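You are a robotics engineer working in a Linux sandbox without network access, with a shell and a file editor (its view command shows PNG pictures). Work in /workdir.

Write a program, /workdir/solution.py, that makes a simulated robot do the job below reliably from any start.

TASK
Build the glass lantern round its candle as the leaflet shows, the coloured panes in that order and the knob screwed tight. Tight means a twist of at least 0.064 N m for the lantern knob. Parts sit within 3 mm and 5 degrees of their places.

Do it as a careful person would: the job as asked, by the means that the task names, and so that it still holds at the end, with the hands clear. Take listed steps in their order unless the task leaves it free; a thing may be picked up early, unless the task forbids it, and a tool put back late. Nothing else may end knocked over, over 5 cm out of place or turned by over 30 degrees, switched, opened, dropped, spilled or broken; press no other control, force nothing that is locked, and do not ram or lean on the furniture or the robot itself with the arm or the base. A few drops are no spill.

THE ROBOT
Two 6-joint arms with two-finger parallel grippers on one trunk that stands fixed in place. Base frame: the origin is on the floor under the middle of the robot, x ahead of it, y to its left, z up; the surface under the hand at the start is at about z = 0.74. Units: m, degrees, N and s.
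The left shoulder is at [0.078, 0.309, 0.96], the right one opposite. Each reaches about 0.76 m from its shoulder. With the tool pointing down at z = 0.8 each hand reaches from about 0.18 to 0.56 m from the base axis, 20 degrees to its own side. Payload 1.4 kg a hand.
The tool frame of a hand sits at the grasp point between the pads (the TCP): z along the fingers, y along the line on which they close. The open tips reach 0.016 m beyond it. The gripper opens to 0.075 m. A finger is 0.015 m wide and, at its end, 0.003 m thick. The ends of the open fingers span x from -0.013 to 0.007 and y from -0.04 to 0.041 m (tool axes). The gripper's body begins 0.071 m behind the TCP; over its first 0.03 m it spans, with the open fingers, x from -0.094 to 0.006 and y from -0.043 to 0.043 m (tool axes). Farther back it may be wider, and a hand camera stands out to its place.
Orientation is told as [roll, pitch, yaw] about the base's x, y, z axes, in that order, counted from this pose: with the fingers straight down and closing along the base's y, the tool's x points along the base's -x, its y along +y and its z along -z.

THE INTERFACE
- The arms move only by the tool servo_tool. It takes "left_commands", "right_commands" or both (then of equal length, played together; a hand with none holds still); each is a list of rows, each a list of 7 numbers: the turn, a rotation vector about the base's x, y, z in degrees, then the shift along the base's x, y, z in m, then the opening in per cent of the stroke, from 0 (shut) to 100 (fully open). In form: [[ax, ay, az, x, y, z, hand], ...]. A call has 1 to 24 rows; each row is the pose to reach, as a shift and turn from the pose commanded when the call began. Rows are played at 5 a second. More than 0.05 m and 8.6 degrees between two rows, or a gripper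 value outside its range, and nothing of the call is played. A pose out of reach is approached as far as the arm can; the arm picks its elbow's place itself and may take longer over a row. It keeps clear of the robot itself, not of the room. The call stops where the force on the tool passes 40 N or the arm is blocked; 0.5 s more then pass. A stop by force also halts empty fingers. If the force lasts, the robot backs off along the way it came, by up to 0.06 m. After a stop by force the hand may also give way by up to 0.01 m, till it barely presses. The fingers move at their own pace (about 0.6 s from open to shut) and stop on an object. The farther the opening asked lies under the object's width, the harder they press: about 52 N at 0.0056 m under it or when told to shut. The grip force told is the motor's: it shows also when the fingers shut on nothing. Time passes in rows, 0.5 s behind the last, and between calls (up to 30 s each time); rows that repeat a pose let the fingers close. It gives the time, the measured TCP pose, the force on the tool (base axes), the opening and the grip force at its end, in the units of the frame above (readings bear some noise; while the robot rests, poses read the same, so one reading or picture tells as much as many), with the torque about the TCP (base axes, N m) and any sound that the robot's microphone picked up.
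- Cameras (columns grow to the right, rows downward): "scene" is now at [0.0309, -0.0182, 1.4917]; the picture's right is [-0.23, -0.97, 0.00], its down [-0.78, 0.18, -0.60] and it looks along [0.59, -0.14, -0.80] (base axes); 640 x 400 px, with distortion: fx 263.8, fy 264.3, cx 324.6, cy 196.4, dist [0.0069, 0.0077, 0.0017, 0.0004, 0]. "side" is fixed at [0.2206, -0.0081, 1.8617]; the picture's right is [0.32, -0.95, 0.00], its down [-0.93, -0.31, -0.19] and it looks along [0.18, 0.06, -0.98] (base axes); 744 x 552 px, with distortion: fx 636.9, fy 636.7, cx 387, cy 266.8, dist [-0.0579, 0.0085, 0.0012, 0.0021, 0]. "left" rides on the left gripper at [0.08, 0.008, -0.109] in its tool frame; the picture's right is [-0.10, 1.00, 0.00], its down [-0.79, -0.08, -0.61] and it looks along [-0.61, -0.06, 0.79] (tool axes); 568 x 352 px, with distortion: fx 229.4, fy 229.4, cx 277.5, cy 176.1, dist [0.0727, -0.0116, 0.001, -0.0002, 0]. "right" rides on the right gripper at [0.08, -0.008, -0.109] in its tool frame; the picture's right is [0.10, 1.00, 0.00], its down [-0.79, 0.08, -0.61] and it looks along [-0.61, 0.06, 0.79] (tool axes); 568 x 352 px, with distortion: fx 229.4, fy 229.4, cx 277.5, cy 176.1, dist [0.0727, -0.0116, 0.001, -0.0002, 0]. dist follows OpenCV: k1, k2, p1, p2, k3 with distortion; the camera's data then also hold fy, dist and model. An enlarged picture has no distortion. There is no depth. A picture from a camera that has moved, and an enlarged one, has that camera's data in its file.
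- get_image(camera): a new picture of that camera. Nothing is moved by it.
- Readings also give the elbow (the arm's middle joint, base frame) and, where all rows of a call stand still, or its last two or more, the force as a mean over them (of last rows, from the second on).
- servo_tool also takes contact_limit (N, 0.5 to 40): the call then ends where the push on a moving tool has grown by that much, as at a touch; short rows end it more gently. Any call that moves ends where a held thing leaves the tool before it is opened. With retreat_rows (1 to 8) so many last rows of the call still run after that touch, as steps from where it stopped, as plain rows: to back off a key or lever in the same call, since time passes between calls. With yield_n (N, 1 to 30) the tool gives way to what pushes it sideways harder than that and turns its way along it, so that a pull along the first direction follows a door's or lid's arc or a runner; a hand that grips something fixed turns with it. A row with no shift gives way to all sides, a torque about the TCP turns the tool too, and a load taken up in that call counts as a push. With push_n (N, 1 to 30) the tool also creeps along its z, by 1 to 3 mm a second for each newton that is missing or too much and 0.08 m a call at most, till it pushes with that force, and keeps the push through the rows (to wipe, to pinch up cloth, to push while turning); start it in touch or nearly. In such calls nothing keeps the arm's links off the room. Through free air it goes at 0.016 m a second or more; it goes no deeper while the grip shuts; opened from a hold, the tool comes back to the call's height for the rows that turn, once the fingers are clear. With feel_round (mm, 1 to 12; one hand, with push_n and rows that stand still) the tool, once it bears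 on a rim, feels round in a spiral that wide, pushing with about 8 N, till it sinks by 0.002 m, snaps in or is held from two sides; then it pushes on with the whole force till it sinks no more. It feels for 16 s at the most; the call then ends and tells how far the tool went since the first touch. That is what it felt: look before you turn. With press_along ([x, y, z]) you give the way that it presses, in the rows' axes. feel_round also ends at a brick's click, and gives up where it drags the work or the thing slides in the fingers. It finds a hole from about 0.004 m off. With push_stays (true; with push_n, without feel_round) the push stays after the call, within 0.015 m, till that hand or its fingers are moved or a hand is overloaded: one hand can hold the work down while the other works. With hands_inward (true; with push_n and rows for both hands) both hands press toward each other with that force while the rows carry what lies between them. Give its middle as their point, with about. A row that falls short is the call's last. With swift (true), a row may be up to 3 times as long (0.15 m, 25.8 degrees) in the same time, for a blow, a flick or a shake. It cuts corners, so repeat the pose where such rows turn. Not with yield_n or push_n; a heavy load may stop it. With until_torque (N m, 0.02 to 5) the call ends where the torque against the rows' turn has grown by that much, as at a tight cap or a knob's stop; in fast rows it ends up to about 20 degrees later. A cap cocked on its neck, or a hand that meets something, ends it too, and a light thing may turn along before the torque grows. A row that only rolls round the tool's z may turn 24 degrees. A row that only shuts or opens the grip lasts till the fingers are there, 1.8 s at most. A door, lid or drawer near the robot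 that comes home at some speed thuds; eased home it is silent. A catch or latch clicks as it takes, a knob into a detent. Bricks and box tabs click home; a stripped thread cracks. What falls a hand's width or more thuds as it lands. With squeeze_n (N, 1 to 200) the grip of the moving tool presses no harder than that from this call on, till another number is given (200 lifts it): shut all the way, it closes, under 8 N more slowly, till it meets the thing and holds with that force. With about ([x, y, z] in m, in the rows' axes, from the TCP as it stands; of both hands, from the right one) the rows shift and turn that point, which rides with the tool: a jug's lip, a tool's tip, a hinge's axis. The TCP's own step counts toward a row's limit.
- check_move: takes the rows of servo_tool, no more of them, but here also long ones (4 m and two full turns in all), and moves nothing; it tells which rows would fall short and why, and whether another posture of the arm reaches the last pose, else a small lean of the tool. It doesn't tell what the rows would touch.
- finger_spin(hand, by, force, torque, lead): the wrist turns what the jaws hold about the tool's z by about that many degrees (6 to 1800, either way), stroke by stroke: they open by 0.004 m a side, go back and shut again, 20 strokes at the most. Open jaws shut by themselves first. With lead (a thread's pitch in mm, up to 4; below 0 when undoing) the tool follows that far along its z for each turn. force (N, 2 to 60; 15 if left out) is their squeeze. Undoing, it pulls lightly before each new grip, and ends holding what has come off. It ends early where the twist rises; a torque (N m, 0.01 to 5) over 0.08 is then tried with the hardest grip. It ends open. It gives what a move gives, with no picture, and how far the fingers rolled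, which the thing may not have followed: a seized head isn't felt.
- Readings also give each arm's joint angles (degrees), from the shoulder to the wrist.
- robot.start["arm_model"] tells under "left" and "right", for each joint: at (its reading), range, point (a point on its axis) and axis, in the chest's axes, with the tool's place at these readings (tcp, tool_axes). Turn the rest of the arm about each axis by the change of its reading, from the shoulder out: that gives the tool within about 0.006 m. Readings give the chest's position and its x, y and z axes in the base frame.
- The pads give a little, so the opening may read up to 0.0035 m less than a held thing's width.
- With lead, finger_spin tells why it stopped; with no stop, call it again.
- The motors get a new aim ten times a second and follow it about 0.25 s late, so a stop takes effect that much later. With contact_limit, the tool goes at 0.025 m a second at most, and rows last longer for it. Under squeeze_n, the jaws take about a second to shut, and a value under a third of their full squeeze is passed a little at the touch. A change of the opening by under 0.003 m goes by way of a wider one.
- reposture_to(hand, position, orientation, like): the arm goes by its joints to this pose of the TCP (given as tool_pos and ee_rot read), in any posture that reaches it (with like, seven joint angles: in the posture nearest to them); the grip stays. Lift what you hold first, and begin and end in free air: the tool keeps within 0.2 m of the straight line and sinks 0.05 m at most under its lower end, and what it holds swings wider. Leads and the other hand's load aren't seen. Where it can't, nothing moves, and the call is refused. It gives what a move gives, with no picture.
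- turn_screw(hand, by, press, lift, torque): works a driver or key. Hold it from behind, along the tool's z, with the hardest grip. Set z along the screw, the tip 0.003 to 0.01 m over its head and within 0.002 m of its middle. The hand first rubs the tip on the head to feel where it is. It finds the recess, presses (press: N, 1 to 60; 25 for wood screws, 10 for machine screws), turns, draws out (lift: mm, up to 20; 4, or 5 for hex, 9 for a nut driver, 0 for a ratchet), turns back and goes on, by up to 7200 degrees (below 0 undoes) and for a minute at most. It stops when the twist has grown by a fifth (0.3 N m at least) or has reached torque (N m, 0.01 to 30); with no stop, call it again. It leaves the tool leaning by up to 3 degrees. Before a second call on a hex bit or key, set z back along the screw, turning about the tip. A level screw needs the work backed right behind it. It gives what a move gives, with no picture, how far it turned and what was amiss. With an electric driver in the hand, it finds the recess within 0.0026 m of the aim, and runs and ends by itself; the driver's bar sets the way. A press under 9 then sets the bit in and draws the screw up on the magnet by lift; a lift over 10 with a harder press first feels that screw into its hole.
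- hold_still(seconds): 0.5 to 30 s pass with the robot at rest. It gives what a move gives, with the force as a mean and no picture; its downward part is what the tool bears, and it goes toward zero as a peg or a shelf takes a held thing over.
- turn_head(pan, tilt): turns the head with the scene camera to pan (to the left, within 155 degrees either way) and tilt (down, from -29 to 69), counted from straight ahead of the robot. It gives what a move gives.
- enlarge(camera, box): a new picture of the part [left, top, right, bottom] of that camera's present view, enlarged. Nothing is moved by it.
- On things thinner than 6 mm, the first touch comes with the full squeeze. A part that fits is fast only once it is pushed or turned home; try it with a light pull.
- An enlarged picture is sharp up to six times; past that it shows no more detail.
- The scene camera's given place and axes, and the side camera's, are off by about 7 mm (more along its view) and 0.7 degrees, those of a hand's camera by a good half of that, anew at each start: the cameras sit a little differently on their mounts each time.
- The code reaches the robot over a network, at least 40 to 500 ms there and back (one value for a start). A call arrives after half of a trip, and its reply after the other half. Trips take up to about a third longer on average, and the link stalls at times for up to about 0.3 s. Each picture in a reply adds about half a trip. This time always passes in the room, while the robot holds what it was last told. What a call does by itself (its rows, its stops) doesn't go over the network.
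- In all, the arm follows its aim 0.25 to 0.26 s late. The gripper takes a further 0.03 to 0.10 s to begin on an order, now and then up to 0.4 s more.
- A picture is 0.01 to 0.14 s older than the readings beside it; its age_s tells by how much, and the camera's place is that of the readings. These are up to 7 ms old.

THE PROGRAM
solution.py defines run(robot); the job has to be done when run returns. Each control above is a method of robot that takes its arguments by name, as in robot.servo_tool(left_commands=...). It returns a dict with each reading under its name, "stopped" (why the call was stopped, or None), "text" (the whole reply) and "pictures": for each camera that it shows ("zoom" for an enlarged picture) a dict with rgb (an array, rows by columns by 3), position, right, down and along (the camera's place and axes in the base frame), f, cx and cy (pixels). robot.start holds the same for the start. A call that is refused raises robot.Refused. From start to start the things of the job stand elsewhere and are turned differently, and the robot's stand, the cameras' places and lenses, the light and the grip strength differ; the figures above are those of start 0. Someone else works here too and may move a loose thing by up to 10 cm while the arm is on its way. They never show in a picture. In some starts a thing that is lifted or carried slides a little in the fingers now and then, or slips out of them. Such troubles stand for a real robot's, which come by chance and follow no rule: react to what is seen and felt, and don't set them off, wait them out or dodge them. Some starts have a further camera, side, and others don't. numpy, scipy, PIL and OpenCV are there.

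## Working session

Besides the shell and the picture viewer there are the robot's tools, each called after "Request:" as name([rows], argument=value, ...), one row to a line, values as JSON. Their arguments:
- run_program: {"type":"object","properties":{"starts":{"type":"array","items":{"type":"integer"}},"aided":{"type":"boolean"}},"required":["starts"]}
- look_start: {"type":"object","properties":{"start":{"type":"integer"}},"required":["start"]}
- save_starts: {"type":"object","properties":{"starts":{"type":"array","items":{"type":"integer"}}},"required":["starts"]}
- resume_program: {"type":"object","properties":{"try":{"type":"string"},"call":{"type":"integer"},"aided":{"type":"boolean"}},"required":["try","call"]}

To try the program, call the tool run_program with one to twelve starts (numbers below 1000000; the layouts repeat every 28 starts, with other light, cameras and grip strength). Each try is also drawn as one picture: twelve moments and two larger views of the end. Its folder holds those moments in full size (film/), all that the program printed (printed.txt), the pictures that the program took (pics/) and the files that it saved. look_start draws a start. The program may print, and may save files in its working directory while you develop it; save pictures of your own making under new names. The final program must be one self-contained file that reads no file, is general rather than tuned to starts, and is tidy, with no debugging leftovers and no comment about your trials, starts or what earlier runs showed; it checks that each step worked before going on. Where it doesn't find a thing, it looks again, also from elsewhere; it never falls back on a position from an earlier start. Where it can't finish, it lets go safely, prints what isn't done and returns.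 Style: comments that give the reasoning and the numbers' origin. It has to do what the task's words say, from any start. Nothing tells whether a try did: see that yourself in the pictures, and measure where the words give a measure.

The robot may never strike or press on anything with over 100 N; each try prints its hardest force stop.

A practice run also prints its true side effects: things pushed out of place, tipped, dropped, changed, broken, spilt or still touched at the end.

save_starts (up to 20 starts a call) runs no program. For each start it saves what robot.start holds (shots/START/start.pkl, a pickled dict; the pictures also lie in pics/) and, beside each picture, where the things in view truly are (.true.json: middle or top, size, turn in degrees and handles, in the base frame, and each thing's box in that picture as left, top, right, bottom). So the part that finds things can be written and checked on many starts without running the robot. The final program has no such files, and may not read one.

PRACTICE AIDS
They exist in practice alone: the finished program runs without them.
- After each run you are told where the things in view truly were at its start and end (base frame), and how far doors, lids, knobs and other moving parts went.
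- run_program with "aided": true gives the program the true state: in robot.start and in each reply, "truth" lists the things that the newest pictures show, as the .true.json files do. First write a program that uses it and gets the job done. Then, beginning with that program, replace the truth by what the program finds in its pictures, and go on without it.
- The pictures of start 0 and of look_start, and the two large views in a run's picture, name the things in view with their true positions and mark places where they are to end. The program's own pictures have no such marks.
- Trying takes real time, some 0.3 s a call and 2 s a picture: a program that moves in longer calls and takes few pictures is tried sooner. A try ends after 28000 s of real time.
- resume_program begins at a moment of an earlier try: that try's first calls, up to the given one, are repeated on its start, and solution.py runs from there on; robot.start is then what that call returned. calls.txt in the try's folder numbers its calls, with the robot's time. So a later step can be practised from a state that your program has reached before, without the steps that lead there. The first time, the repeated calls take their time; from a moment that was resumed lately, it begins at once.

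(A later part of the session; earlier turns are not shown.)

```bash
cd /workdir && wc -l src/* && ls dev exp runs
```

```text
    9 src/00_head.py
  155 src/10_geometry.py
  231 src/20_shapes.py
   96 src/30_belief.py
  203 src/40_vision.py
  185 src/50_arm.py
  271 src/60_scene.py
  247 src/70_job.py
 1397 total
dev:
build.sh
cal0.py
crop.py
dims.py
ed.py
fing.py
id1.py
id2.pkl
id2.py
id3.py
id4.py
kin0.py
lib.py
load.py
mont.py
off.py
reach.py
reach2.py
reach3.py
summ.py
t_find.py
wrap.py

exp:
base.py
cal0.py
e1.py
e2.py
e3.py
e4.py
e5.py
e6.py
e7.py
f1.py
f2.py
f3.py
f4.py
vis.py

runs:
003_start0
005_start0
006_start0
006_start17
006_start4
007_start0
007_start17
008_start17
009_start17
010_start0
011_start28
011_start29
011_start30
011_start31
011_start32
011_start33
011_start34
011_start36
011_start37
011_start38
011_start39
011_start41
012_start17
012_start30
013_start0
013_start13
013_start5
013_start9
014_start13
014_start17
015_start13
016_start13
017_start17
018_start17
```

```bash
cd /workdir && cat src/00_head.py src/10_geometry.py src/20_shapes.py src/30_belief.py
```

```text
"""Builds the glass lantern."""
from collections import namedtuple
from functools import lru_cache
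from itertools import permutations, product

import cv2
import numpy as np
from scipy.sparse.csgraph import dijkstra
from scipy.spatial.transform import Rotation


# ---------------------------------------------------------------- geometry

MM = 1e-3
DEG = np.pi / 180
UP = np.array([0.0, 0.0, 1.0])
TABLE = 0.74    # defines height; what the real one differs by counts as the arms' error
norm = np.linalg.norm
inv = np.linalg.inv


def turn(vector):
    return cv2.Rodrigues(np.asarray(vector, float))[0]


def turn_vector(matrix):
    return Rotation.from_matrix(matrix).as_rotvec()


def pose(R=np.eye(3), p=(0, 0, 0)):
    T = np.eye(4)
    T[:3, :3], T[:3, 3] = R, p
    return T


def placed(x, y, z, yaw=0.0):
    return pose(turn(UP * yaw), (x, y, z))


def shifted(T, by):
    return pose(p=by) @ T


def heading(T):
    return np.arctan2(T[1, 0], T[0, 0])


def apply(T, points):
    return np.asarray(points, float) @ T[:3, :3].T + T[:3, 3]


def carried(frames, points):
    """apply() for many frames at once; columns past the third are kept as they are."""
    out = np.empty(frames.shape[:-2] + points.shape)
    out[..., :3] = points[:, :3] @ np.swapaxes(frames[..., :3, :3], -1, -2) + frames[..., None, :3, 3]
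    out[..., 3:] = points[:, 3:]
    return out


def from_twist(d):
    return pose(turn(d[:3]), d[3:])


def to_twist(T):
    return np.r_[turn_vector(T[:3, :3]), T[:3, 3]]


def spread(degrees, mm):
    """Standard deviations of a pose: three turns, then three shifts."""
    return np.r_[np.ones(3) * degrees * DEG, np.ones(3) * mm * MM]


# ---------------------------------------------------------------- arm kinematics
# Lengths and ranges are those of robot.start["arm_model"], restated for the
# posture with the upper arm upright, the forearm level and the tool down.

SIDE = {"left": 1, "right": -1}
JOINT_AXES = (2, 1, 1, 1, 0, 2)
JOINT_OFFSETS = np.array([[0, 0, 0], [0.02, 0, 0], [0, 0, 0.264], [0.245, 0, 0.06],
                          [0, 0, -0.074], [0, 0, 0]])
TOOL_DOWN = np.diag([-1.0, 1.0, -1.0])
WRIST_TO_TCP = pose(TOOL_DOWN, (-0.044, 0, -0.1663))
JOINT_MIN = np.array([-148, -88, -88, -178, -88, -118]) * DEG
JOINT_MAX = np.array([148, 118, 85, -2, 88, 118]) * DEG


def shoulder(hand):
    return np.array([0.06, 0.3 * SIDE[hand], 0.96])


def link_frames(hand, q):
    """Frames of the six links and of the tool, for one posture or many."""
    q = np.asarray(q)
    T, frames = pose(p=shoulder(hand)), []
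    for j, axis in enumerate(JOINT_AXES):
        a, b = (axis + 1) % 3, (axis + 2) % 3
        step = np.empty(q.shape[:-1] + (4, 4))
        step[...] = pose(p=JOINT_OFFSETS[j])
        step[..., a, a] = step[..., b, b] = np.cos(q[..., j])
        step[..., b, a] = np.sin(q[..., j])
        step[..., a, b] = -step[..., b, a]
        T = T @ step
        frames.append(T)
    return frames + [T @ WRIST_TO_TCP]


def forward(hand, q):
    return link_frames(hand, q)[-1]


def inverse(hand, T):
    """Elbow-up joint angles for one tool pose or many; NaN where it is too far."""
    W = T @ inv(WRIST_TO_TCP)
    x, y, z = np.moveaxis(W[..., :3, 3] - shoulder(hand), -1, 0)
    q1 = np.arctan2(y, x)
    c, s = np.cos(q1)[..., None], np.sin(q1)[..., None]
    outward = c * W[..., 0, :3] + s * W[..., 1, :3]
    across = c * W[..., 1, :3] - s * W[..., 0, :3]
    pitch = np.arctan2(outward[..., 2], W[..., 2, 2])
    q5 = -np.arcsin(np.clip(across[..., 2], -1, 1))
    q6 = np.arctan2(across[..., 0], across[..., 1])
    lead, upper, fore, drop = norm(JOINT_OFFSETS[1:5], axis=1)
    out, up = np.hypot(x, y) - lead + drop * np.sin(pitch), z + drop * np.cos(pitch)
    cosine = (out ** 2 + up ** 2 - upper ** 2 - fore ** 2) / (2 * upper * fore)
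    bend = np.arccos(np.where(np.abs(cosine) < 1, cosine, np.nan))
    q2 = np.arctan2(out, up) - np.arctan2(fore * np.sin(bend), upper + fore * np.cos(bend))
    q3 = bend - np.arctan2(JOINT_OFFSETS[3, 0], JOINT_OFFSETS[3, 2])
    return np.stack([q1, q2, q3, pitch - q2 - q3, q5, q6], -1)


def joint_room(q):
    """How far the nearest joint is from its end, or the elbow from straight."""
    straight = q[..., 2] + 60 * DEG
    room = np.minimum(np.minimum(q - JOINT_MIN, JOINT_MAX - q).min(-1), straight)
    return np.nan_to_num(room, nan=-1.0)


def jacobian(hand, q, point):
    """Turn and shift of a point that rides with the tool, per radian of each joint."""
    frames = link_frames(hand, q)
    axes = np.array([F[:3, k] for F, k in zip(frames, JOINT_AXES)])
    levers = apply(frames[-1], point) - np.array([F[:3, 3] for F in frames[:6]])
    return np.r_[axes.T, np.cross(axes, levers).T]


def read_pose(reply, hand):
    R = Rotation.from_euler("xyz", reply[hand + "_ee_rot"], degrees=True).as_matrix()
    return pose(R @ TOOL_DOWN, reply[hand + "_tool_pos"])


def read_joints(reply, hand):
    """The joint readings, sharpened by the tool's: 0.1 degree is nearly 1 mm there."""
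    a, s = reply[hand + "_joint angles"], SIDE[hand]
    q = np.array([-s * a[0], a[1], a[3] - 90, a[4] - 90, s * (a[5] - 90), s * a[6]]) * DEG
    T, told = forward(hand, q), read_pose(reply, hand)
    gap = np.r_[turn_vector(told[:3, :3] @ T[:3, :3].T), told[:3, 3] - T[:3, 3]]
    weight = 0.04 * DEG / spread(0.04, 0.06)
    J = jacobian(hand, q, (0, 0, 0)) * weight[:, None]
    return q + np.linalg.solve(J.T @ J + np.eye(6), J.T @ (gap * weight))


def camera_pose(picture):
    U, _, V = np.linalg.svd(np.c_[picture["right"], picture["down"], picture["along"]])
    return pose(U @ V, picture["position"])


# ---------------------------------------------------------------- shapes

def rectangle(length, width=None, x=0, y=0):
    half = np.array([length, width or length]) / 2
    return np.array([[1, -1], [1, 1], [-1, 1], [-1, -1]]) * half + [x, y]


def circle(count):
    angles = (np.arange(count) + 0.5) * 2 * np.pi / count
    return np.c_[np.cos(angles), np.sin(angles)]


def at_height(outline, z):
    return np.c_[outline, np.full(len(outline), z)] * MM


class Shape:
    """The edges that the cameras look for, and the convex solids that hide
    other things and are kept clear of. Sizes go in as mm; z = 0 is the foot."""

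    def __init__(self, symmetry=1, colour="warm"):
        self.symmetry = symmetry    # turns about z that look alike; 0 if round
        self.yaws = np.arange(0, 360 / symmetry, 4) * DEG if symmetry else [0]
        self.colour = colour
        self.edges, self.cones, self.solids = [], [], []
        self.hull = np.zeros((0, 3))

    def line(self, a, b):
        self.edges.append(np.array([[a, b]], float) * MM)

    def loop(self, outline, z):
        for a, b in zip(outline, np.roll(outline, -1, 0)):
            self.line([*a, z], [*b, z])

    def ring(self, radius, z, x=0, y=0):
        """A circle as short tangents, so that every sample lies on it."""
        rays = circle(48 if radius > 10 else 16)
        points, along = rays * radius + [x, y], rays[:, ::-1] * [-0.05, 0.05]
        tangents = np.stack([at_height(points - along, z), at_height(points + along, z)], 1)
        self.edges += np.split(tangents, 4)

    def solid(self, lower, z0, z1, upper=None):
        a, b = at_height(lower, z0), at_height(lower if upper is None else upper, z1)
        normals = np.cross(np.roll(a + b, -1, 0) - a - b, b - a)
        normals /= norm(normals, axis=1)[:, None]
        self.solids.append((np.r_[normals, [UP, -UP]],
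                            np.r_[(normals * a).sum(1), z1 * MM, -z0 * MM]))
        rims = zip(np.r_[a, b, a], np.r_[np.roll(a, 1, 0), np.roll(b, 1, 0), b])
        points = [np.linspace(p, q, int(norm(q - p) / (16 * MM)) + 2) for p, q in rims]
        self.hull = np.unique(np.concatenate([self.hull] + points).round(5), axis=0)
        self.middle = (self.hull.min(0) + self.hull.max(0)) / 2
        self.radius = norm(self.hull - self.middle, axis=1).max()

    def prism(self, lower, z0, z1, upper=None, foot=True):
        upper = lower if upper is None else upper
        self.solid(lower, z0, z1, upper)
        self.loop(upper, z1)
        if foot:
            self.loop(lower, z0)
        for a, b in zip(lower, upper):
            self.line([*a, z0], [*b, z1])

    def lathe(self, profile, rings=()):
        for (r0, z0), (r1, z1) in zip(profile, profile[1:]):
            self.cones.append(np.array([r0, z0, r1, z1]) * MM)
            rays = circle(12 if r0 > 5 else 6)
            self.solid(rays * r0, z0, z1, rays * r1)
        for i in rings:
            self.ring(*profile[i])

    def segments(self, eye):
        """All edges, with the round parts' outlines as seen from eye, and each one's number."""
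        edges = list(self.edges)
        bearing, distance = np.arctan2(eye[1], eye[0]), np.hypot(eye[0], eye[1])
        for r0, z0, r1, z1 in self.cones:
            cosine = (r0 + (r1 - r0) * (eye[2] - z0) / (z1 - z0)) / distance
            if abs(cosine) < 1:
                for a in bearing + np.arccos(cosine) * np.array([1, -1]):
                    ray = np.array([np.cos(a), np.sin(a)])
                    edges.append(np.array([[[*ray * r0, z0], [*ray * r1, z1]]]))
        return np.concatenate(edges), np.repeat(np.arange(len(edges)), list(map(len, edges)))

    def hides(self, eye, points, grow):
        """Which of the points have one of the solids, grown so much, between them and eye."""
        hidden = np.zeros(len(points), bool)
        for normals, offsets in self.solids:
            a, b = points @ normals.T - offsets - grow, normals @ eye - offsets - grow
            crossing = a / np.where(a == b, 1, a - b)
            enter = np.where(a > 0, np.where(b < 0, crossing, 2), 0).max(1)
            leave = np.where((a <= 0) & (b > 0), crossing, 1).min(1)
            hidden |= enter < leave
        return hidden

    def distance(self, points):
        """Distance to the nearest solid; too small, never too large, off its corners."""
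        return np.min([(points @ n.T - d).max(-1) for n, d in self.solids], 0)


# The kit's sizes in mm, measured on enlarged pictures of its parts.
PITCH = 110             # between the sockets of the base, and the holes of the roof
BASE_TOP = 26
TENON = 15              # the length of a post's square foot
POST_TOP = 140          # from the post's foot, without the pin
PANE = (98, 3, 122)
CHIMNEY_TOP = 64
STUD_TOP = 73
PANES_FROM_ABOVE = ("red", "yellow", "green", "blue")    # the leaflet's ring, anticlockwise


def base_shape():
    shape = Shape(4, "grey")
    shape.prism(rectangle(150), 0, BASE_TOP, foot=False)    # its foot is lost in shadow
    for x, y in rectangle(PITCH):
        shape.loop(rectangle(13, 13, x, y), BASE_TOP)
    shape.ring(24.75, BASE_TOP)
    return shape


def cup_shape():
    shape = Shape(0)
    shape.lathe([(23.5, 0), (23.5, 31.8)], rings=(0, 1))
    return shape


def candle_shape():
    shape = Shape(0, "wax")
    shape.lathe([(19, 0), (19, 66.5), (17, 69.3)], rings=(0, 2))
    shape.solid(rectangle(2), 69, 77)
    return shape


def post_shape():
    shape = Shape(4)
    shape.prism(rectangle(12), 2, TENON)
    shape.solid(rectangle(20), TENON + 0.5, POST_TOP)
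    side = np.array([10 - 10j, 10 - 2.25j, 5 - 2.25j, 5 + 2.25j, 10 + 2.25j])    # with its groove
    outline = np.array([(corner.real, corner.imag) for k in range(4) for corner in side * 1j ** k])
    shape.loop(outline, TENON + 0.5)
    shape.loop(outline, POST_TOP)
    for x, y in outline[np.abs(outline).max(1) > 9]:
        shape.line([x, y, TENON], [x, y, POST_TOP])
    shape.solid(circle(6) * 3.3, POST_TOP, POST_TOP + 10)
    return shape


def pane_shape(colour):
    shape = Shape(2, colour)
    shape.prism(rectangle(*PANE[:2]), 0, PANE[2])
    return shape


def roof_shape():
    shape = Shape(4)
    shape.prism(rectangle(140), 0, 12)
    for x, y in rectangle(PITCH):
        shape.ring(4.1, 12, x, y)
    shape.prism(rectangle(94.2), 13.9, 40, rectangle(35.7))
    shape.lathe([(16.6, 40), (16.6, CHIMNEY_TOP)], rings=(1,))
    shape.lathe([(2.7, CHIMNEY_TOP), (2.7, STUD_TOP)])
    return shape


def knob_shape():
    shape = Shape(0)
    shape.lathe([(11, 0), (11, 7)], rings=(0,))
    shape.lathe([(14, 7), (14, 20.1), (11.1, 24.9), (5, 27.7)], rings=(0, 1, 2))
    return shape


def block_shape(length, width, height):
    shape = Shape(2)
    shape.prism(rectangle(length, width), 0, height, foot=False)
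    return shape


def leaflet_shape():
    """An A3 card that leans back on a stand and faces the robot."""
    shape = Shape(1, "pale")
    shape.yaws = np.arange(-48, 49, 4) * DEG
    shape.solid(rectangle(190, 420, 28), 0, 265, rectangle(4, 420, 69))
    corners = [(-67, -210, 1), (-67, 210, 1), (67, 210, 265), (67, -210, 265)]
    for a, b in zip(corners, np.roll(corners, 1, 0)):
        shape.line(a, b)
    return shape


# ---------------------------------------------------------------- the arm's body
# Measured on pictures that one hand took of the other, in mm.

# Sections of a finger in the tool frame: z, least x, most x, thickness.
FINGER = np.array([[-65, -90, 9, 23], [-50, -56, 8, 21], [-40, -43, 8, 17],
                   [-20, -29, 7, 10], [0, -17, 6, 5], [16, -7, 5, 3]])
STROKE = 75 * MM
# Balls (x, y, z, radius) round the upper arm, the forearm, the wrist and, in the
# tool frame, round the gripper's body and its camera.
LINK_BALLS = {
    1: [(0, 0, z, 48) for z in (70, 135, 200, 264)],
    2: [(x, 0, 60, 42) for x in (50, 100, 150, 200, 245)],
    3: [(38, 0, -30, 42), (68, 0, -74, 42), (0, 0, -74, 42)],
    6: [(x, y, -79, 16) for x in (-78, -55, -32, -9) for y in (-31, 0, 31)]
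       + [(-44, 0, -120, 36), (-75, 0, -100, 22), (85, 0, -120, 24)]
       + [(x, 0, -123, 12) for x in (5, 28, 50)]}


@lru_cache
def finger_shape(opening):
    shape = Shape()
    for side in (1, -1):
        cuts = [rectangle(x1 - x0, thick, (x0 + x1) / 2, side * (opening / MM + thick) / 2)
                for _, x0, x1, thick in FINGER]
        for i in range(len(FINGER) - 1):
            shape.solid(cuts[i], FINGER[i, 0], FINGER[i + 1, 0], cuts[i + 1])
    shape.solid(rectangle(98, 90, -43), -92, -65)
    return shape


@lru_cache
def finger_balls(opening):
    balls = []
    for z in (14.5, 7, -1, -9, -18, -28, -40, -55):
        x0, x1, thick = (np.interp(z, FINGER[:, 0], column) for column in FINGER.T[1:])
        for x in np.linspace(x0 + thick / 2, x1 - thick / 2, 3 if z > -50 else 4):
            balls += [(x, side * (opening / MM + thick) / 2, z, thick / 2) for side in (1, -1)]
    return np.array(balls) * MM


def link_balls(frames):
    return np.concatenate([carried(frames[k], np.array(balls) * MM)
                           for k, balls in LINK_BALLS.items()], -2)


# ---------------------------------------------------------------- what is believed
# The readings are off by degrees and the fits are to half a millimetre, so one
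# Kalman filter holds every unknown: the arms' and cameras' errors and the pose
# of each thing. Every picture of a known thing sharpens all of them together.

SLOTS = 6 * 30


def adjoint(T):
    """Takes a small turn and shift in the frame T into the frame that T is given in."""
    A = np.kron(np.eye(2), T[:3, :3])
    A[3:, :3] = np.cross(T[:3, 3], T[:3, :3].T).T
    return A


class Belief:
    def __init__(self):
        self.covariance = np.zeros((SLOTS, SLOTS))
        self.unknowns = []

    def correct(self, change):
        for unknown in self.unknowns:
            unknown.correct(change[unknown.slot])


class Unknown:
    """Six numbers of the belief."""

    def __init__(self, belief, value, sigma):
        self.belief = belief
        self.slot = slice(6 * len(belief.unknowns), 6 * len(belief.unknowns) + 6)
        belief.unknowns.append(self)
        self.reset(value, sigma)

    def reset(self, value, sigma, keep=0.0):
        """Starts afresh, but for the share keep of the old ties to the other unknowns."""
        P = self.belief.covariance
        P[self.slot] *= keep
        P[:, self.slot] *= keep
        P[self.slot, self.slot] += (1 - keep ** 2) * np.diag(np.square(sigma))
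        self.value = value

    def correct(self, change):
        self.value = self.value + change


class Frame(Unknown):
    """A pose that rides on a parent; without one it stands in the room."""

    def __init__(self, belief, parent, value, sigma):
        super().__init__(belief, value, sigma)
        self.parent = parent

    def correct(self, change):
        self.value = self.value @ from_twist(change)

    @property
    def pose(self):
        return self.parent.pose @ self.value if self.parent else self.value

    def sensitivity(self):
        """How the frame moves in the room with each number of the belief."""
        J = self.parent.sensitivity() if self.parent else np.zeros((6, SLOTS))
        J[:, self.slot] += adjoint(self.pose)
        return J

    def against(self, other):
        """The same as seen from another frame, in this one's own axes."""
        return adjoint(inv(self.pose)) @ (self.sensitivity() - (other.sensitivity() if other else 0))

    def doubt(self, other):
        """Covariance of this pose as seen from another frame."""
        J = self.against(other)
        return J @ self.belief.covariance @ J.T + np.diag(spread(0.001, 0.001) ** 2)

    def ride_on(self, parent):
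        A = np.eye(SLOTS)
        A[self.slot] = self.against(parent)
        self.belief.covariance = A @ self.belief.covariance @ A.T
        self.value = inv(parent.pose) @ self.pose if parent else self.pose
        self.parent = parent

    def loosen(self, covariance):
        self.belief.covariance[self.slot, self.slot] += covariance

    def observe(self, other, relative, information):
        """Takes in the likeliest pose in the other frame and how firmly it was measured."""
        J, C = self.against(other), self.doubt(other)
        PJ = self.belief.covariance @ J.T
        for _ in range(2):    # once more, since a correction by degrees isn't linear
            gap = to_twist(inv(self.pose) @ other.pose @ relative)
            self.belief.correct(PJ @ np.linalg.solve(C, gap))
        gain = np.linalg.solve(np.eye(6) + information @ C, information)
        self.belief.covariance -= PJ @ (gain + gain.T) @ PJ.T / 2
```

```bash
cd /workdir && cat src/40_vision.py src/50_arm.py
```

```text
# ---------------------------------------------------------------- pictures

# Hue and its half range (degrees), least and most saturation, least brightness.
COLOURS = {"table": (217, 14, 0.2, 0.6, 60), "grey": (0, 181, 0, 0.2, 60),
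           "pale": (0, 181, 0, 0.22, 150), "warm": (28, 38, 0.14, 1, 25),
           "wax": (35, 40, 0, 0.55, 80), "red": (355, 20, 0.45, 1, 25),
           "yellow": (42, 20, 0.4, 1, 40), "green": (130, 45, 0.4, 1, 20),
           "blue": (236, 18, 0.52, 1, 25)}
DIRECTIONS = 12    # edges are sorted into so many directions


class View:
    """An enlarged picture (these have no distortion), made ready for matching edges."""

    def __init__(self, picture):
        self.rgb = np.ascontiguousarray(picture["rgb"])
        self.f, self.centre = picture["f"], np.array([picture["cx"], picture["cy"]])
        self.size = np.array(self.rgb.shape[1::-1])
        values = self.rgb.astype(np.float32) + 8
        # Squaring undoes the camera's gamma, which would draw edges to their dark side.
        self.light = cv2.GaussianBlur(values ** 2, (0, 0), 0.8)
        # The root does the opposite, so that edges in the shade are found too.
        soft = cv2.GaussianBlur(22 * np.sqrt(values), (0, 0), 1.1)
        gx, gy = cv2.Sobel(soft, cv2.CV_32F, 1, 0), cv2.Sobel(soft, cv2.CV_32F, 0, 1)
        channel = np.hypot(gx, gy).argmax(2)[..., None]
        gx, gy = (np.take_along_axis(g, channel, 2)[..., 0] for g in (gx, gy))
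        self.grain = np.median(np.hypot(gx, gy))
        edges = cv2.Canny((4 * gx).astype(np.int16), (4 * gy).astype(np.int16),
                          32 + 6 * self.grain, 72 + 12 * self.grain, L2gradient=True) > 0
        rows, columns = np.nonzero(edges)
        angles = np.arctan2(gy[edges], gx[edges])
        self.gaps = np.full((DIRECTIONS, *edges.shape), 99, np.float32)
        for k in range(DIRECTIONS):
            blank = np.ones(edges.shape, np.uint8)
            blank[rows, columns] = np.abs(np.sin(angles - k * np.pi / DIRECTIONS)) > 0.3
            self.gaps[k, 1:-1, 1:-1] = cv2.distanceTransform(blank, cv2.DIST_L2, 3)[1:-1, 1:-1]

    def pixels(self, points):
        return self.centre + self.f * points[..., :2] / np.maximum(points[..., 2:], 0.01)

    def inside(self, pixels, margin=4):
        return ((pixels > margin) & (pixels < self.size - 1 - margin)).all(-1)

    def index(self, pixels):
        whole = np.rint(pixels).clip(0, self.size - 1).astype(int)
        return whole[..., 1], whole[..., 0]

    def mask(self, colour):
        hue, half, least, most, bright = COLOURS[colour]
        h, s, v = cv2.split(cv2.cvtColor(cv2.GaussianBlur(self.rgb.astype(np.float32), (0, 0), 1),
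                                         cv2.COLOR_RGB2HSV))
        return (np.abs((h - hue + 180) % 360 - 180) < half) & (s >= least) & (s <= most) & (v > bright)

    def across(self, points, tangents):
        """Pixels of points on edges, and the unit vectors across the edges there."""
        pixels = self.pixels(points)
        along = self.pixels(points + 0.1 * MM * tangents) - pixels
        return pixels, along[..., ::-1] * [-1, 1] / (norm(along, axis=-1, keepdims=True) + 1e-12)

    def match(self, pixels, normals, tolerance):
        """About the share of the points that have an edge of their direction so near."""
        k = np.rint(np.arctan2(normals[..., 1], normals[..., 0]) * DIRECTIONS / np.pi).astype(int)
        return (1 / (1 + (self.gaps[(k % DIRECTIONS, *self.index(pixels))] / tolerance) ** 2)).mean(-1)

    def snap(self, pixels, normals, reach):
        """How far along each normal the best edge lies, and its contrast (0 if none)."""
        steps = np.arange(-reach - 1.5, reach + 1.6, 0.5)
        lines = pixels[:, None] + steps[:, None] * normals[:, None]
        aside = normals[:, None, ::-1] * [1.5, -1.5]
        profile = np.mean([cv2.remap(self.light, (lines + k * aside).astype(np.float32), None,
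                                     cv2.INTER_CUBIC, borderMode=cv2.BORDER_REPLICATE)
                           for k in (-1, 0, 1)], 0)
        slope = norm(profile[:, 2:] - profile[:, :-2], axis=2)
        before, here, after, steps = slope[:, :-2], slope[:, 1:-1], slope[:, 2:], steps[2:-2]
        soft = 22 * np.abs(profile) ** 0.25
        contrast = norm(soft[:, 3:-1] - soft[:, 1:-3], axis=2)
        contrast *= (here >= before) & (here > after) & (contrast > 2 + 0.3 * self.grain)
        merit = contrast / (contrast + 8) * np.exp(-0.85 * (steps / reach) ** 2)
        best = np.arange(len(merit)), merit.argmax(1)
        peak = 0.25 * (after - before)[best] / np.maximum((2 * here - before - after)[best], 1e-6)
        return steps[best[1]] + peak.clip(-0.25, 0.25), contrast[best]


def edge_samples(shape, view, T, hidden=None, margin=4):
    """Points on the edges that show with the shape at T in the camera's frame,
    some 6 pixels apart, with their tangents and the numbers of their edges."""
    eye = inv(T)[:3, 3]
    segments, numbers = shape.segments(eye)
    ends = view.pixels(apply(T, segments))
    counts = (norm(ends[:, 1] - ends[:, 0], axis=1) // 6).clip(1, 80).astype(int)
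    which = np.repeat(np.arange(len(segments)), counts)
    share = np.concatenate([np.arange(1, n + 1) / (n + 1) for n in counts])
    along = segments[which, 1] - segments[which, 0]
    points = segments[which, 0] + share[:, None] * along
    # Of glass only the outline shows well: edges with none of it behind them either.
    tested = 2 * points - eye if shape.colour in PANES_FROM_ABOVE else points
    shown = view.inside(view.pixels(apply(T, points)), margin)
    shown &= ~shape.hides(eye, tested, -0.1 * MM)
    if hidden and shown.any():
        shown[shown] = ~hidden(apply(T, points[shown]))
    return points[shown], (along / norm(along, axis=1)[:, None])[shown], numbers[which][shown]


def search(view, T, points, tangents, doubt, random):
    """The twist of the pose T, within its doubt, that lays the points best on edges.
    Random poses are bred with a shrinking tolerance."""
    some = random.permutation(len(points))[:160]
    points, seen = points[some], apply(T, points[some])
    pixels, normals = view.across(seen, tangents[some] @ T[:3, :3].T)
    root = np.linalg.cholesky(doubt)
    moves = (np.cross(root[:3].T[:, None], points) + root[3:].T[:, None]) @ T[:3, :3].T
    flow = (view.pixels(seen + moves / 100) - pixels).reshape(6, -1) * 100
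    power, modes = np.linalg.eigh(flow @ flow.T / len(points))
    swing = np.sqrt(np.maximum(power, 1e-9))    # pixels per standard deviation of each mode
    moves = modes.T @ moves.reshape(6, -1)
    tolerance = max(1.5, swing.max() / 7)
    count = int(np.clip(30 * np.maximum(swing / tolerance, 1).prod(), 200, 3000))
    brood = np.r_[np.zeros((1, 6)), random.normal(0, 1.3, (count, 6))]
    while True:
        moved = view.pixels(seen + (brood @ moves).reshape(len(brood), -1, 3))
        merit = view.match(moved, normals, tolerance) - 0.004 * (brood ** 2).sum(1)
        best = brood[np.argsort(-merit)[:max(count // 80, 10)]]
        if tolerance < 1.5:
            return root @ modes @ best[0]
        scatter = random.normal(size=(20 * len(best), 6)) * np.minimum(0.6 * tolerance / swing, 0.5)
        brood = np.r_[best, np.repeat(best, 20, 0) + scatter]
        tolerance *= 0.75


Fit = namedtuple("Fit", "pose information quality pixels good")


def fit(shape, view, expected, doubt, hidden, random):
    """The shape's likeliest pose in the camera's frame; None if too little of it is in view.
    The quality is the share of the samples that end on an edge."""
    points, tangents, _ = edge_samples(shape, view, expected, hidden, -20)
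    if len(points) < 15:
        return None
    T = expected @ from_twist(search(view, expected, points, tangents, doubt, random))
    prior = inv(doubt)
    for reach in (5, 4, 3, 2.5, 2.5):
        points, tangents, numbers = edge_samples(shape, view, T, hidden)
        if len(points) < 15:
            return None
        seen = apply(T, points)
        pixels, normals = view.across(seen, tangents @ T[:3, :3].T)
        offsets, contrast = view.snap(pixels, normals, reach)
        scale = view.f / seen[:, 2]
        slope = np.c_[normals, -(normals * seen[:, :2]).sum(1) / seen[:, 2]] * scale[:, None] @ T[:3, :3]
        J = np.c_[np.cross(points, slope), slope]
        # Each sample has 0.3 px of noise. All of an edge share a further 0.15 px, and
        # 0.1 mm because the real edge is rounded, so a long edge counts little more.
        shared = np.hypot(0.15, 0.1 * MM * scale)
        trust = contrast / (contrast + 6) / (0.3 ** 2 + np.bincount(numbers)[numbers] * shared ** 2)
        misses, pull = offsets, prior @ to_twist(inv(expected) @ T)
        for _ in range(3):
            weights = trust / (1 + (misses / (0.25 * reach + shared)) ** 2) ** 2
            information = J.T @ (J * weights[:, None])
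            step = np.linalg.solve(information + prior, J.T @ (weights * offsets) - pull)
            misses = offsets - J @ step
        T = T @ from_twist(step)
    good = (contrast > 0) & (np.abs(misses) < 0.6 + 2.5 * shared)
    return Fit(T, information, good.mean(), view.pixels(apply(T, points)), good)


def sweep(shape, view, camera, rest, wanted, on_table):
    """Poses on the table, best first, at which the shape (lying as rest says)
    covers wanted pixels and its edges fall on the picture's."""
    step = max(4 * MM, shape.radius / 14)    # 4 degrees move its rim by as much
    spots = np.mgrid[0.1:1.0:step, -0.65:0.65:step].reshape(2, -1).T
    spots = np.c_[spots, np.full(len(spots), TABLE)][on_table(spots) > 0]
    into_view = inv(camera)
    centres = apply(into_view, spots + UP * apply(rest, shape.middle)[2])
    near = cv2.dilate(wanted.astype(np.uint8), np.ones((25, 25))) > 0
    spots = spots[near[view.index(view.pixels(centres))] & view.inside(view.pixels(centres))]
    if not len(spots):
        return []
    # Turns are counted from the line of sight, so that the same edges show at every spot.
    bearing = np.arctan2(*(spots - camera[:3, 3]).T[1::-1])
    frames = np.tile(np.eye(4), (len(spots), 1, 1))
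    frames[:, :3, :3], frames[:, :3, 3] = Rotation.from_rotvec(np.outer(bearing, UP)).as_matrix(), spots
    probes = shape.hull[np.linspace(0, len(shape.hull) - 1, 16).astype(int)] * 0.75 + shape.middle * 0.25
    merits, poses = [], []
    for yaw in shape.yaws if abs(rest[2, 2]) > 0.9 else np.arange(0, 360, 4) * DEG:
        T = into_view @ frames @ placed(0, 0, 0, yaw) @ rest
        filled = wanted[view.index(view.pixels(carried(T, probes)))].mean(1)
        T, filled = T[filled > 0.5], filled[filled > 0.5]
        if len(T):
            points, tangents, _ = edge_samples(shape, view, T[len(T) // 2], margin=-999)
            some = np.linspace(0, len(points) - 1, 70).astype(int)
            pixels, normals = view.across(carried(T, points[some]),
                                          tangents[some] @ np.swapaxes(T[:, :3, :3], 1, 2))
            merit = view.match(pixels, normals, 0.8 * step * view.f / T[:, 2:3, 3]) * (1 + filled)
            best = np.argsort(-merit)[:200]
            merits.append(merit[best])
            poses.append(camera @ T[best])
    found = []
    for T in np.concatenate(poses)[np.argsort(-np.concatenate(merits))[:300]] if poses else []:
        if all(norm(T[:3, 3] - other[:3, 3]) > 3 * step for other in found):
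            found.append(T)
    return found[:3]


# ---------------------------------------------------------------- an arm

class Trouble(Exception):
    """A step did not go as meant."""


# Properties of this kind of arm, from comparing commands, readings and pictures.
PLAY = 0.165 * DEG                                  # the first joint's gear play, each way
SWING = np.array([0.8, 1.4, 1.3, 1, 1, 1]) * DEG    # a move that surely gets past friction and play
SCATTER = np.array([0.05, 0.15, 0.15, 0.1, 0.09, 0.1]) * DEG    # of where a joint comes to rest
SAG = np.array([0, 0.75, 1.2, 1.8, 3.5, 0]) * DEG   # per metre of the hand's lever
WANDER = np.array([0.07, 0.04, 0.04, 0.06, 0.06, 0.06]) * DEG    # what all that leaves unexplained


def eased(length):
    """Shares of a way of so many full rows, starting softly and dying away:
    soft joints ring after a sudden stop and then stick anywhere."""
    for count in range(3, 999):
        rows = np.arange(count)
        steps = np.minimum(1, np.minimum(0.4 * 2.0 ** rows, 0.03 * 2.4 ** rows[::-1]))
        if steps.sum() >= length:
            return np.cumsum(steps) / steps.sum()


def resampled(path, marks, wanted):
    return np.stack([np.interp(wanted, marks, column) for column in np.transpose(path)], -1)


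class Arm:
    """Postures and poses here are the true ones as far as they are known;
    only motors and aim are in the robot's own terms."""

    def __init__(self, robot, belief, hand):
        self.robot, self.hand = robot, hand
        self.motors = read_joints(robot.start, hand)
        self.aim = forward(hand, self.motors)    # the pose last commanded
        self.trim, self.landings = np.zeros(6), np.zeros(6)    # learnt anew at each spot
        self.slack = 0.0
        self.opening = self.width = STROKE
        self.load = None
        self.root = Frame(belief, None, pose(p=shoulder(hand)), spread((0.4, 0.8, 0.1), (11, 6, 6)))
        self.zero = Unknown(belief, np.zeros(6), np.array([0.6, 0.6, 0.6, 3, 3, 3]) * DEG)
        self.sag = Unknown(belief, SAG, 0.7 * SAG)
        self.wander = Unknown(belief, np.zeros(6), WANDER)
        self.mount = inv(self.aim) @ camera_pose(robot.start["pictures"][hand])
        self.camera = Frame(belief, self, self.mount, spread(0.35, 3))

    def error(self, q):
        frames = link_frames(self.hand, q)
        centre = frames[5] @ [0, 0, -0.07, 1]    # about where the hand's weight acts
        levers = [-np.cross(F[..., :3, k], centre[..., :3] - F[..., :3, 3])[..., 2]
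                  for F, k in zip(frames, JOINT_AXES)]
        return self.zero.value + self.wander.value + self.sag.value * np.stack(levers, -1), levers

    @property
    def joints(self):
        return self.motors + self.error(self.motors + self.zero.value)[0] + self.slack * np.eye(6)[0]

    @property
    def command(self):
        return inverse(self.hand, self.aim)

    @property
    def stand(self):
        return self.root.value @ pose(p=-shoulder(self.hand))

    @property
    def pose(self):
        return self.frames(self.joints)[-1]

    def frames(self, q):
        return [self.stand @ F for F in link_frames(self.hand, q)]

    def posture(self, T):
        return inverse(self.hand, inv(self.stand) @ T)

    def room(self, q):
        return joint_room(q - self.zero.value)

    def screws(self):
        """How the tool moves in the room with each joint."""
        return np.array([adjoint(F)[:, k] for F, k in zip(self.frames(self.joints), JOINT_AXES)]).T

    def sensitivity(self):
        J, screws = self.root.sensitivity(), self.screws()
        J[:, self.zero.slot] = J[:, self.wander.slot] = screws
        J[:, self.sag.slot] = screws * self.error(self.joints)[1]
        return J

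    def note(self, motors):
        """Takes in a new reading. The first link stays behind until its play is used up."""
        moved = motors - self.motors
        self.slack = np.clip(self.slack - moved[0], -PLAY, PLAY)
        self.motors = motors
        keep = np.exp(-norm(moved) / (25 * DEG) - min(abs(moved[0]) / DEG, 0.5))
        self.wander.reset(self.wander.value * keep, WANDER, keep)

    def play(self, poses, **options):
        for first in range(0, len(poses), 24):
            some = poses[first:first + 24]
            rows = [np.r_[turn_vector(T[:3, :3] @ self.aim[:3, :3].T) / DEG,
                          T[:3, 3] - self.aim[:3, 3], 100 * self.opening / STROKE].tolist()
                    for T in some]
            self.reply = self.robot.servo_tool(**{self.hand + "_commands": rows}, **options)
            self.aim, self.width = some[-1], self.reply[self.hand + "_width"]
            self.note(read_joints(self.reply, self.hand))
            if self.reply["stopped"]:
                self.aim = forward(self.hand, self.motors)
                raise Trouble(f"the {self.hand} arm stopped: {self.reply['stopped']}")

    def drive(self, path, pace, last=()):
        """Moves the motors' command along the path; pace is the most that the tool goes in one row."""
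        path = np.r_[[self.command], path]
        path = resampled(path, np.arange(len(path)), np.arange(16 * len(path) - 15) / 16)
        T = forward(self.hand, path)
        # A row of 30 mm is paired with one of 7 degrees, which is inside the robot's limits.
        turns = norm(np.diff(T[:, :3, :3], axis=0), axis=(1, 2)) / np.sqrt(2) * 30 * MM / (7 * DEG)
        marks = np.r_[0, np.cumsum(np.maximum(norm(np.diff(T[:, :3, 3], axis=0), axis=1), turns))]
        self.play(forward(self.hand, [*resampled(path, marks, eased(marks[-1] / pace) * marks[-1]), *last]))

    def order(self, postures):
        """The command that brings the arm to a posture."""
        if np.any(self.room(postures) < -2 * DEG):
            raise Trouble(f"out of the {self.hand} arm's reach")
        return postures - self.error(postures)[0] + self.trim

    def follow(self, path, pace=30 * MM):
        self.drive(self.order(np.array(path)), pace)

    def line(self, start, end):
        """Postures that take the tool straight from one pose to another."""
        twist = to_twist(inv(start) @ end)
        count = int(max(norm(twist[3:]) / (6 * MM), norm(twist[:3]) / (3 * DEG))) + 2
        return self.posture(np.array([start @ from_twist(twist * s) for s in np.linspace(0, 1, count)]))

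    def glide(self, T, pace=10 * MM):
        self.follow(self.line(self.pose, T)[1:], pace)

    def raised(self, T, height):
        """Along the first joint's axis, so that only the three pitching joints move."""
        return shifted(T, height * self.stand[:3, 2])

    def rise(self, height, pace=10 * MM):
        self.glide(self.raised(self.pose, height), pace)

    def miss(self, goal, point, slack):
        """How far point, a pose that rides with the tool, is from goal in units
        of slack, and how far it goes with each joint."""
        here = inv(self.pose @ point)
        J, shear = adjoint(here) @ self.screws(), np.eye(6)
        shear[3:5, 5] = -J[3:5, 1] / J[5, 1]    # sideways counts from the arc of a dip
        return shear @ to_twist(here @ goal) / slack, shear @ J / slack[:, None]

    def nudge(self, step):
        """Moves single joints a little; friction holds the others exactly where they are.
        Sticking joints make no small steps, so they swing back and land anew."""
        moving, end = step != 0, self.joints + step
        order, swing = np.where(moving, self.order(end), self.command), SWING * moving
        # The last row takes the strain off, or the next jolt would make them slip on.
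        self.drive([order - swing, order], 4 * MM, [order - 0.13 * swing])
        self.landings += moving
        self.trim += moving * (end - self.joints).clip(-2 * DEG, 2 * DEG) / self.landings.clip(1, 4)

    def home_in(self, goal, point, slack, tries=12):
        """Brings point within slack of goal, each time by the joints that gain more than their scatter loses."""
        for count in range(tries):
            miss, J = self.miss(goal, point, slack)
            if norm(miss) < 1 + count / tries:
                break
            choices = []
            for moving in list(product((0, 1), repeat=6))[1:]:
                step = np.linalg.lstsq(J * moving, miss, rcond=None)[0] * moving
                choices.append((norm(miss - J @ step) ** 2 + 0.7 * norm(J * moving * SCATTER) ** 2, moving, step))
            self.nudge(min(choices)[2])

    def dip(self, depth):
        """Lowers the tool by the shoulder alone, so that it keeps to a known arc however that sticks and slips."""
        lever = -jacobian(self.hand, self.joints, (0, 0, 0))[5, 1]
        self.drive([self.command + depth / lever * np.eye(6)[1]], 3 * MM)

    def grip(self, opening, **options):
        self.opening = min(opening, STROKE)
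        self.play([self.aim], **options)
```

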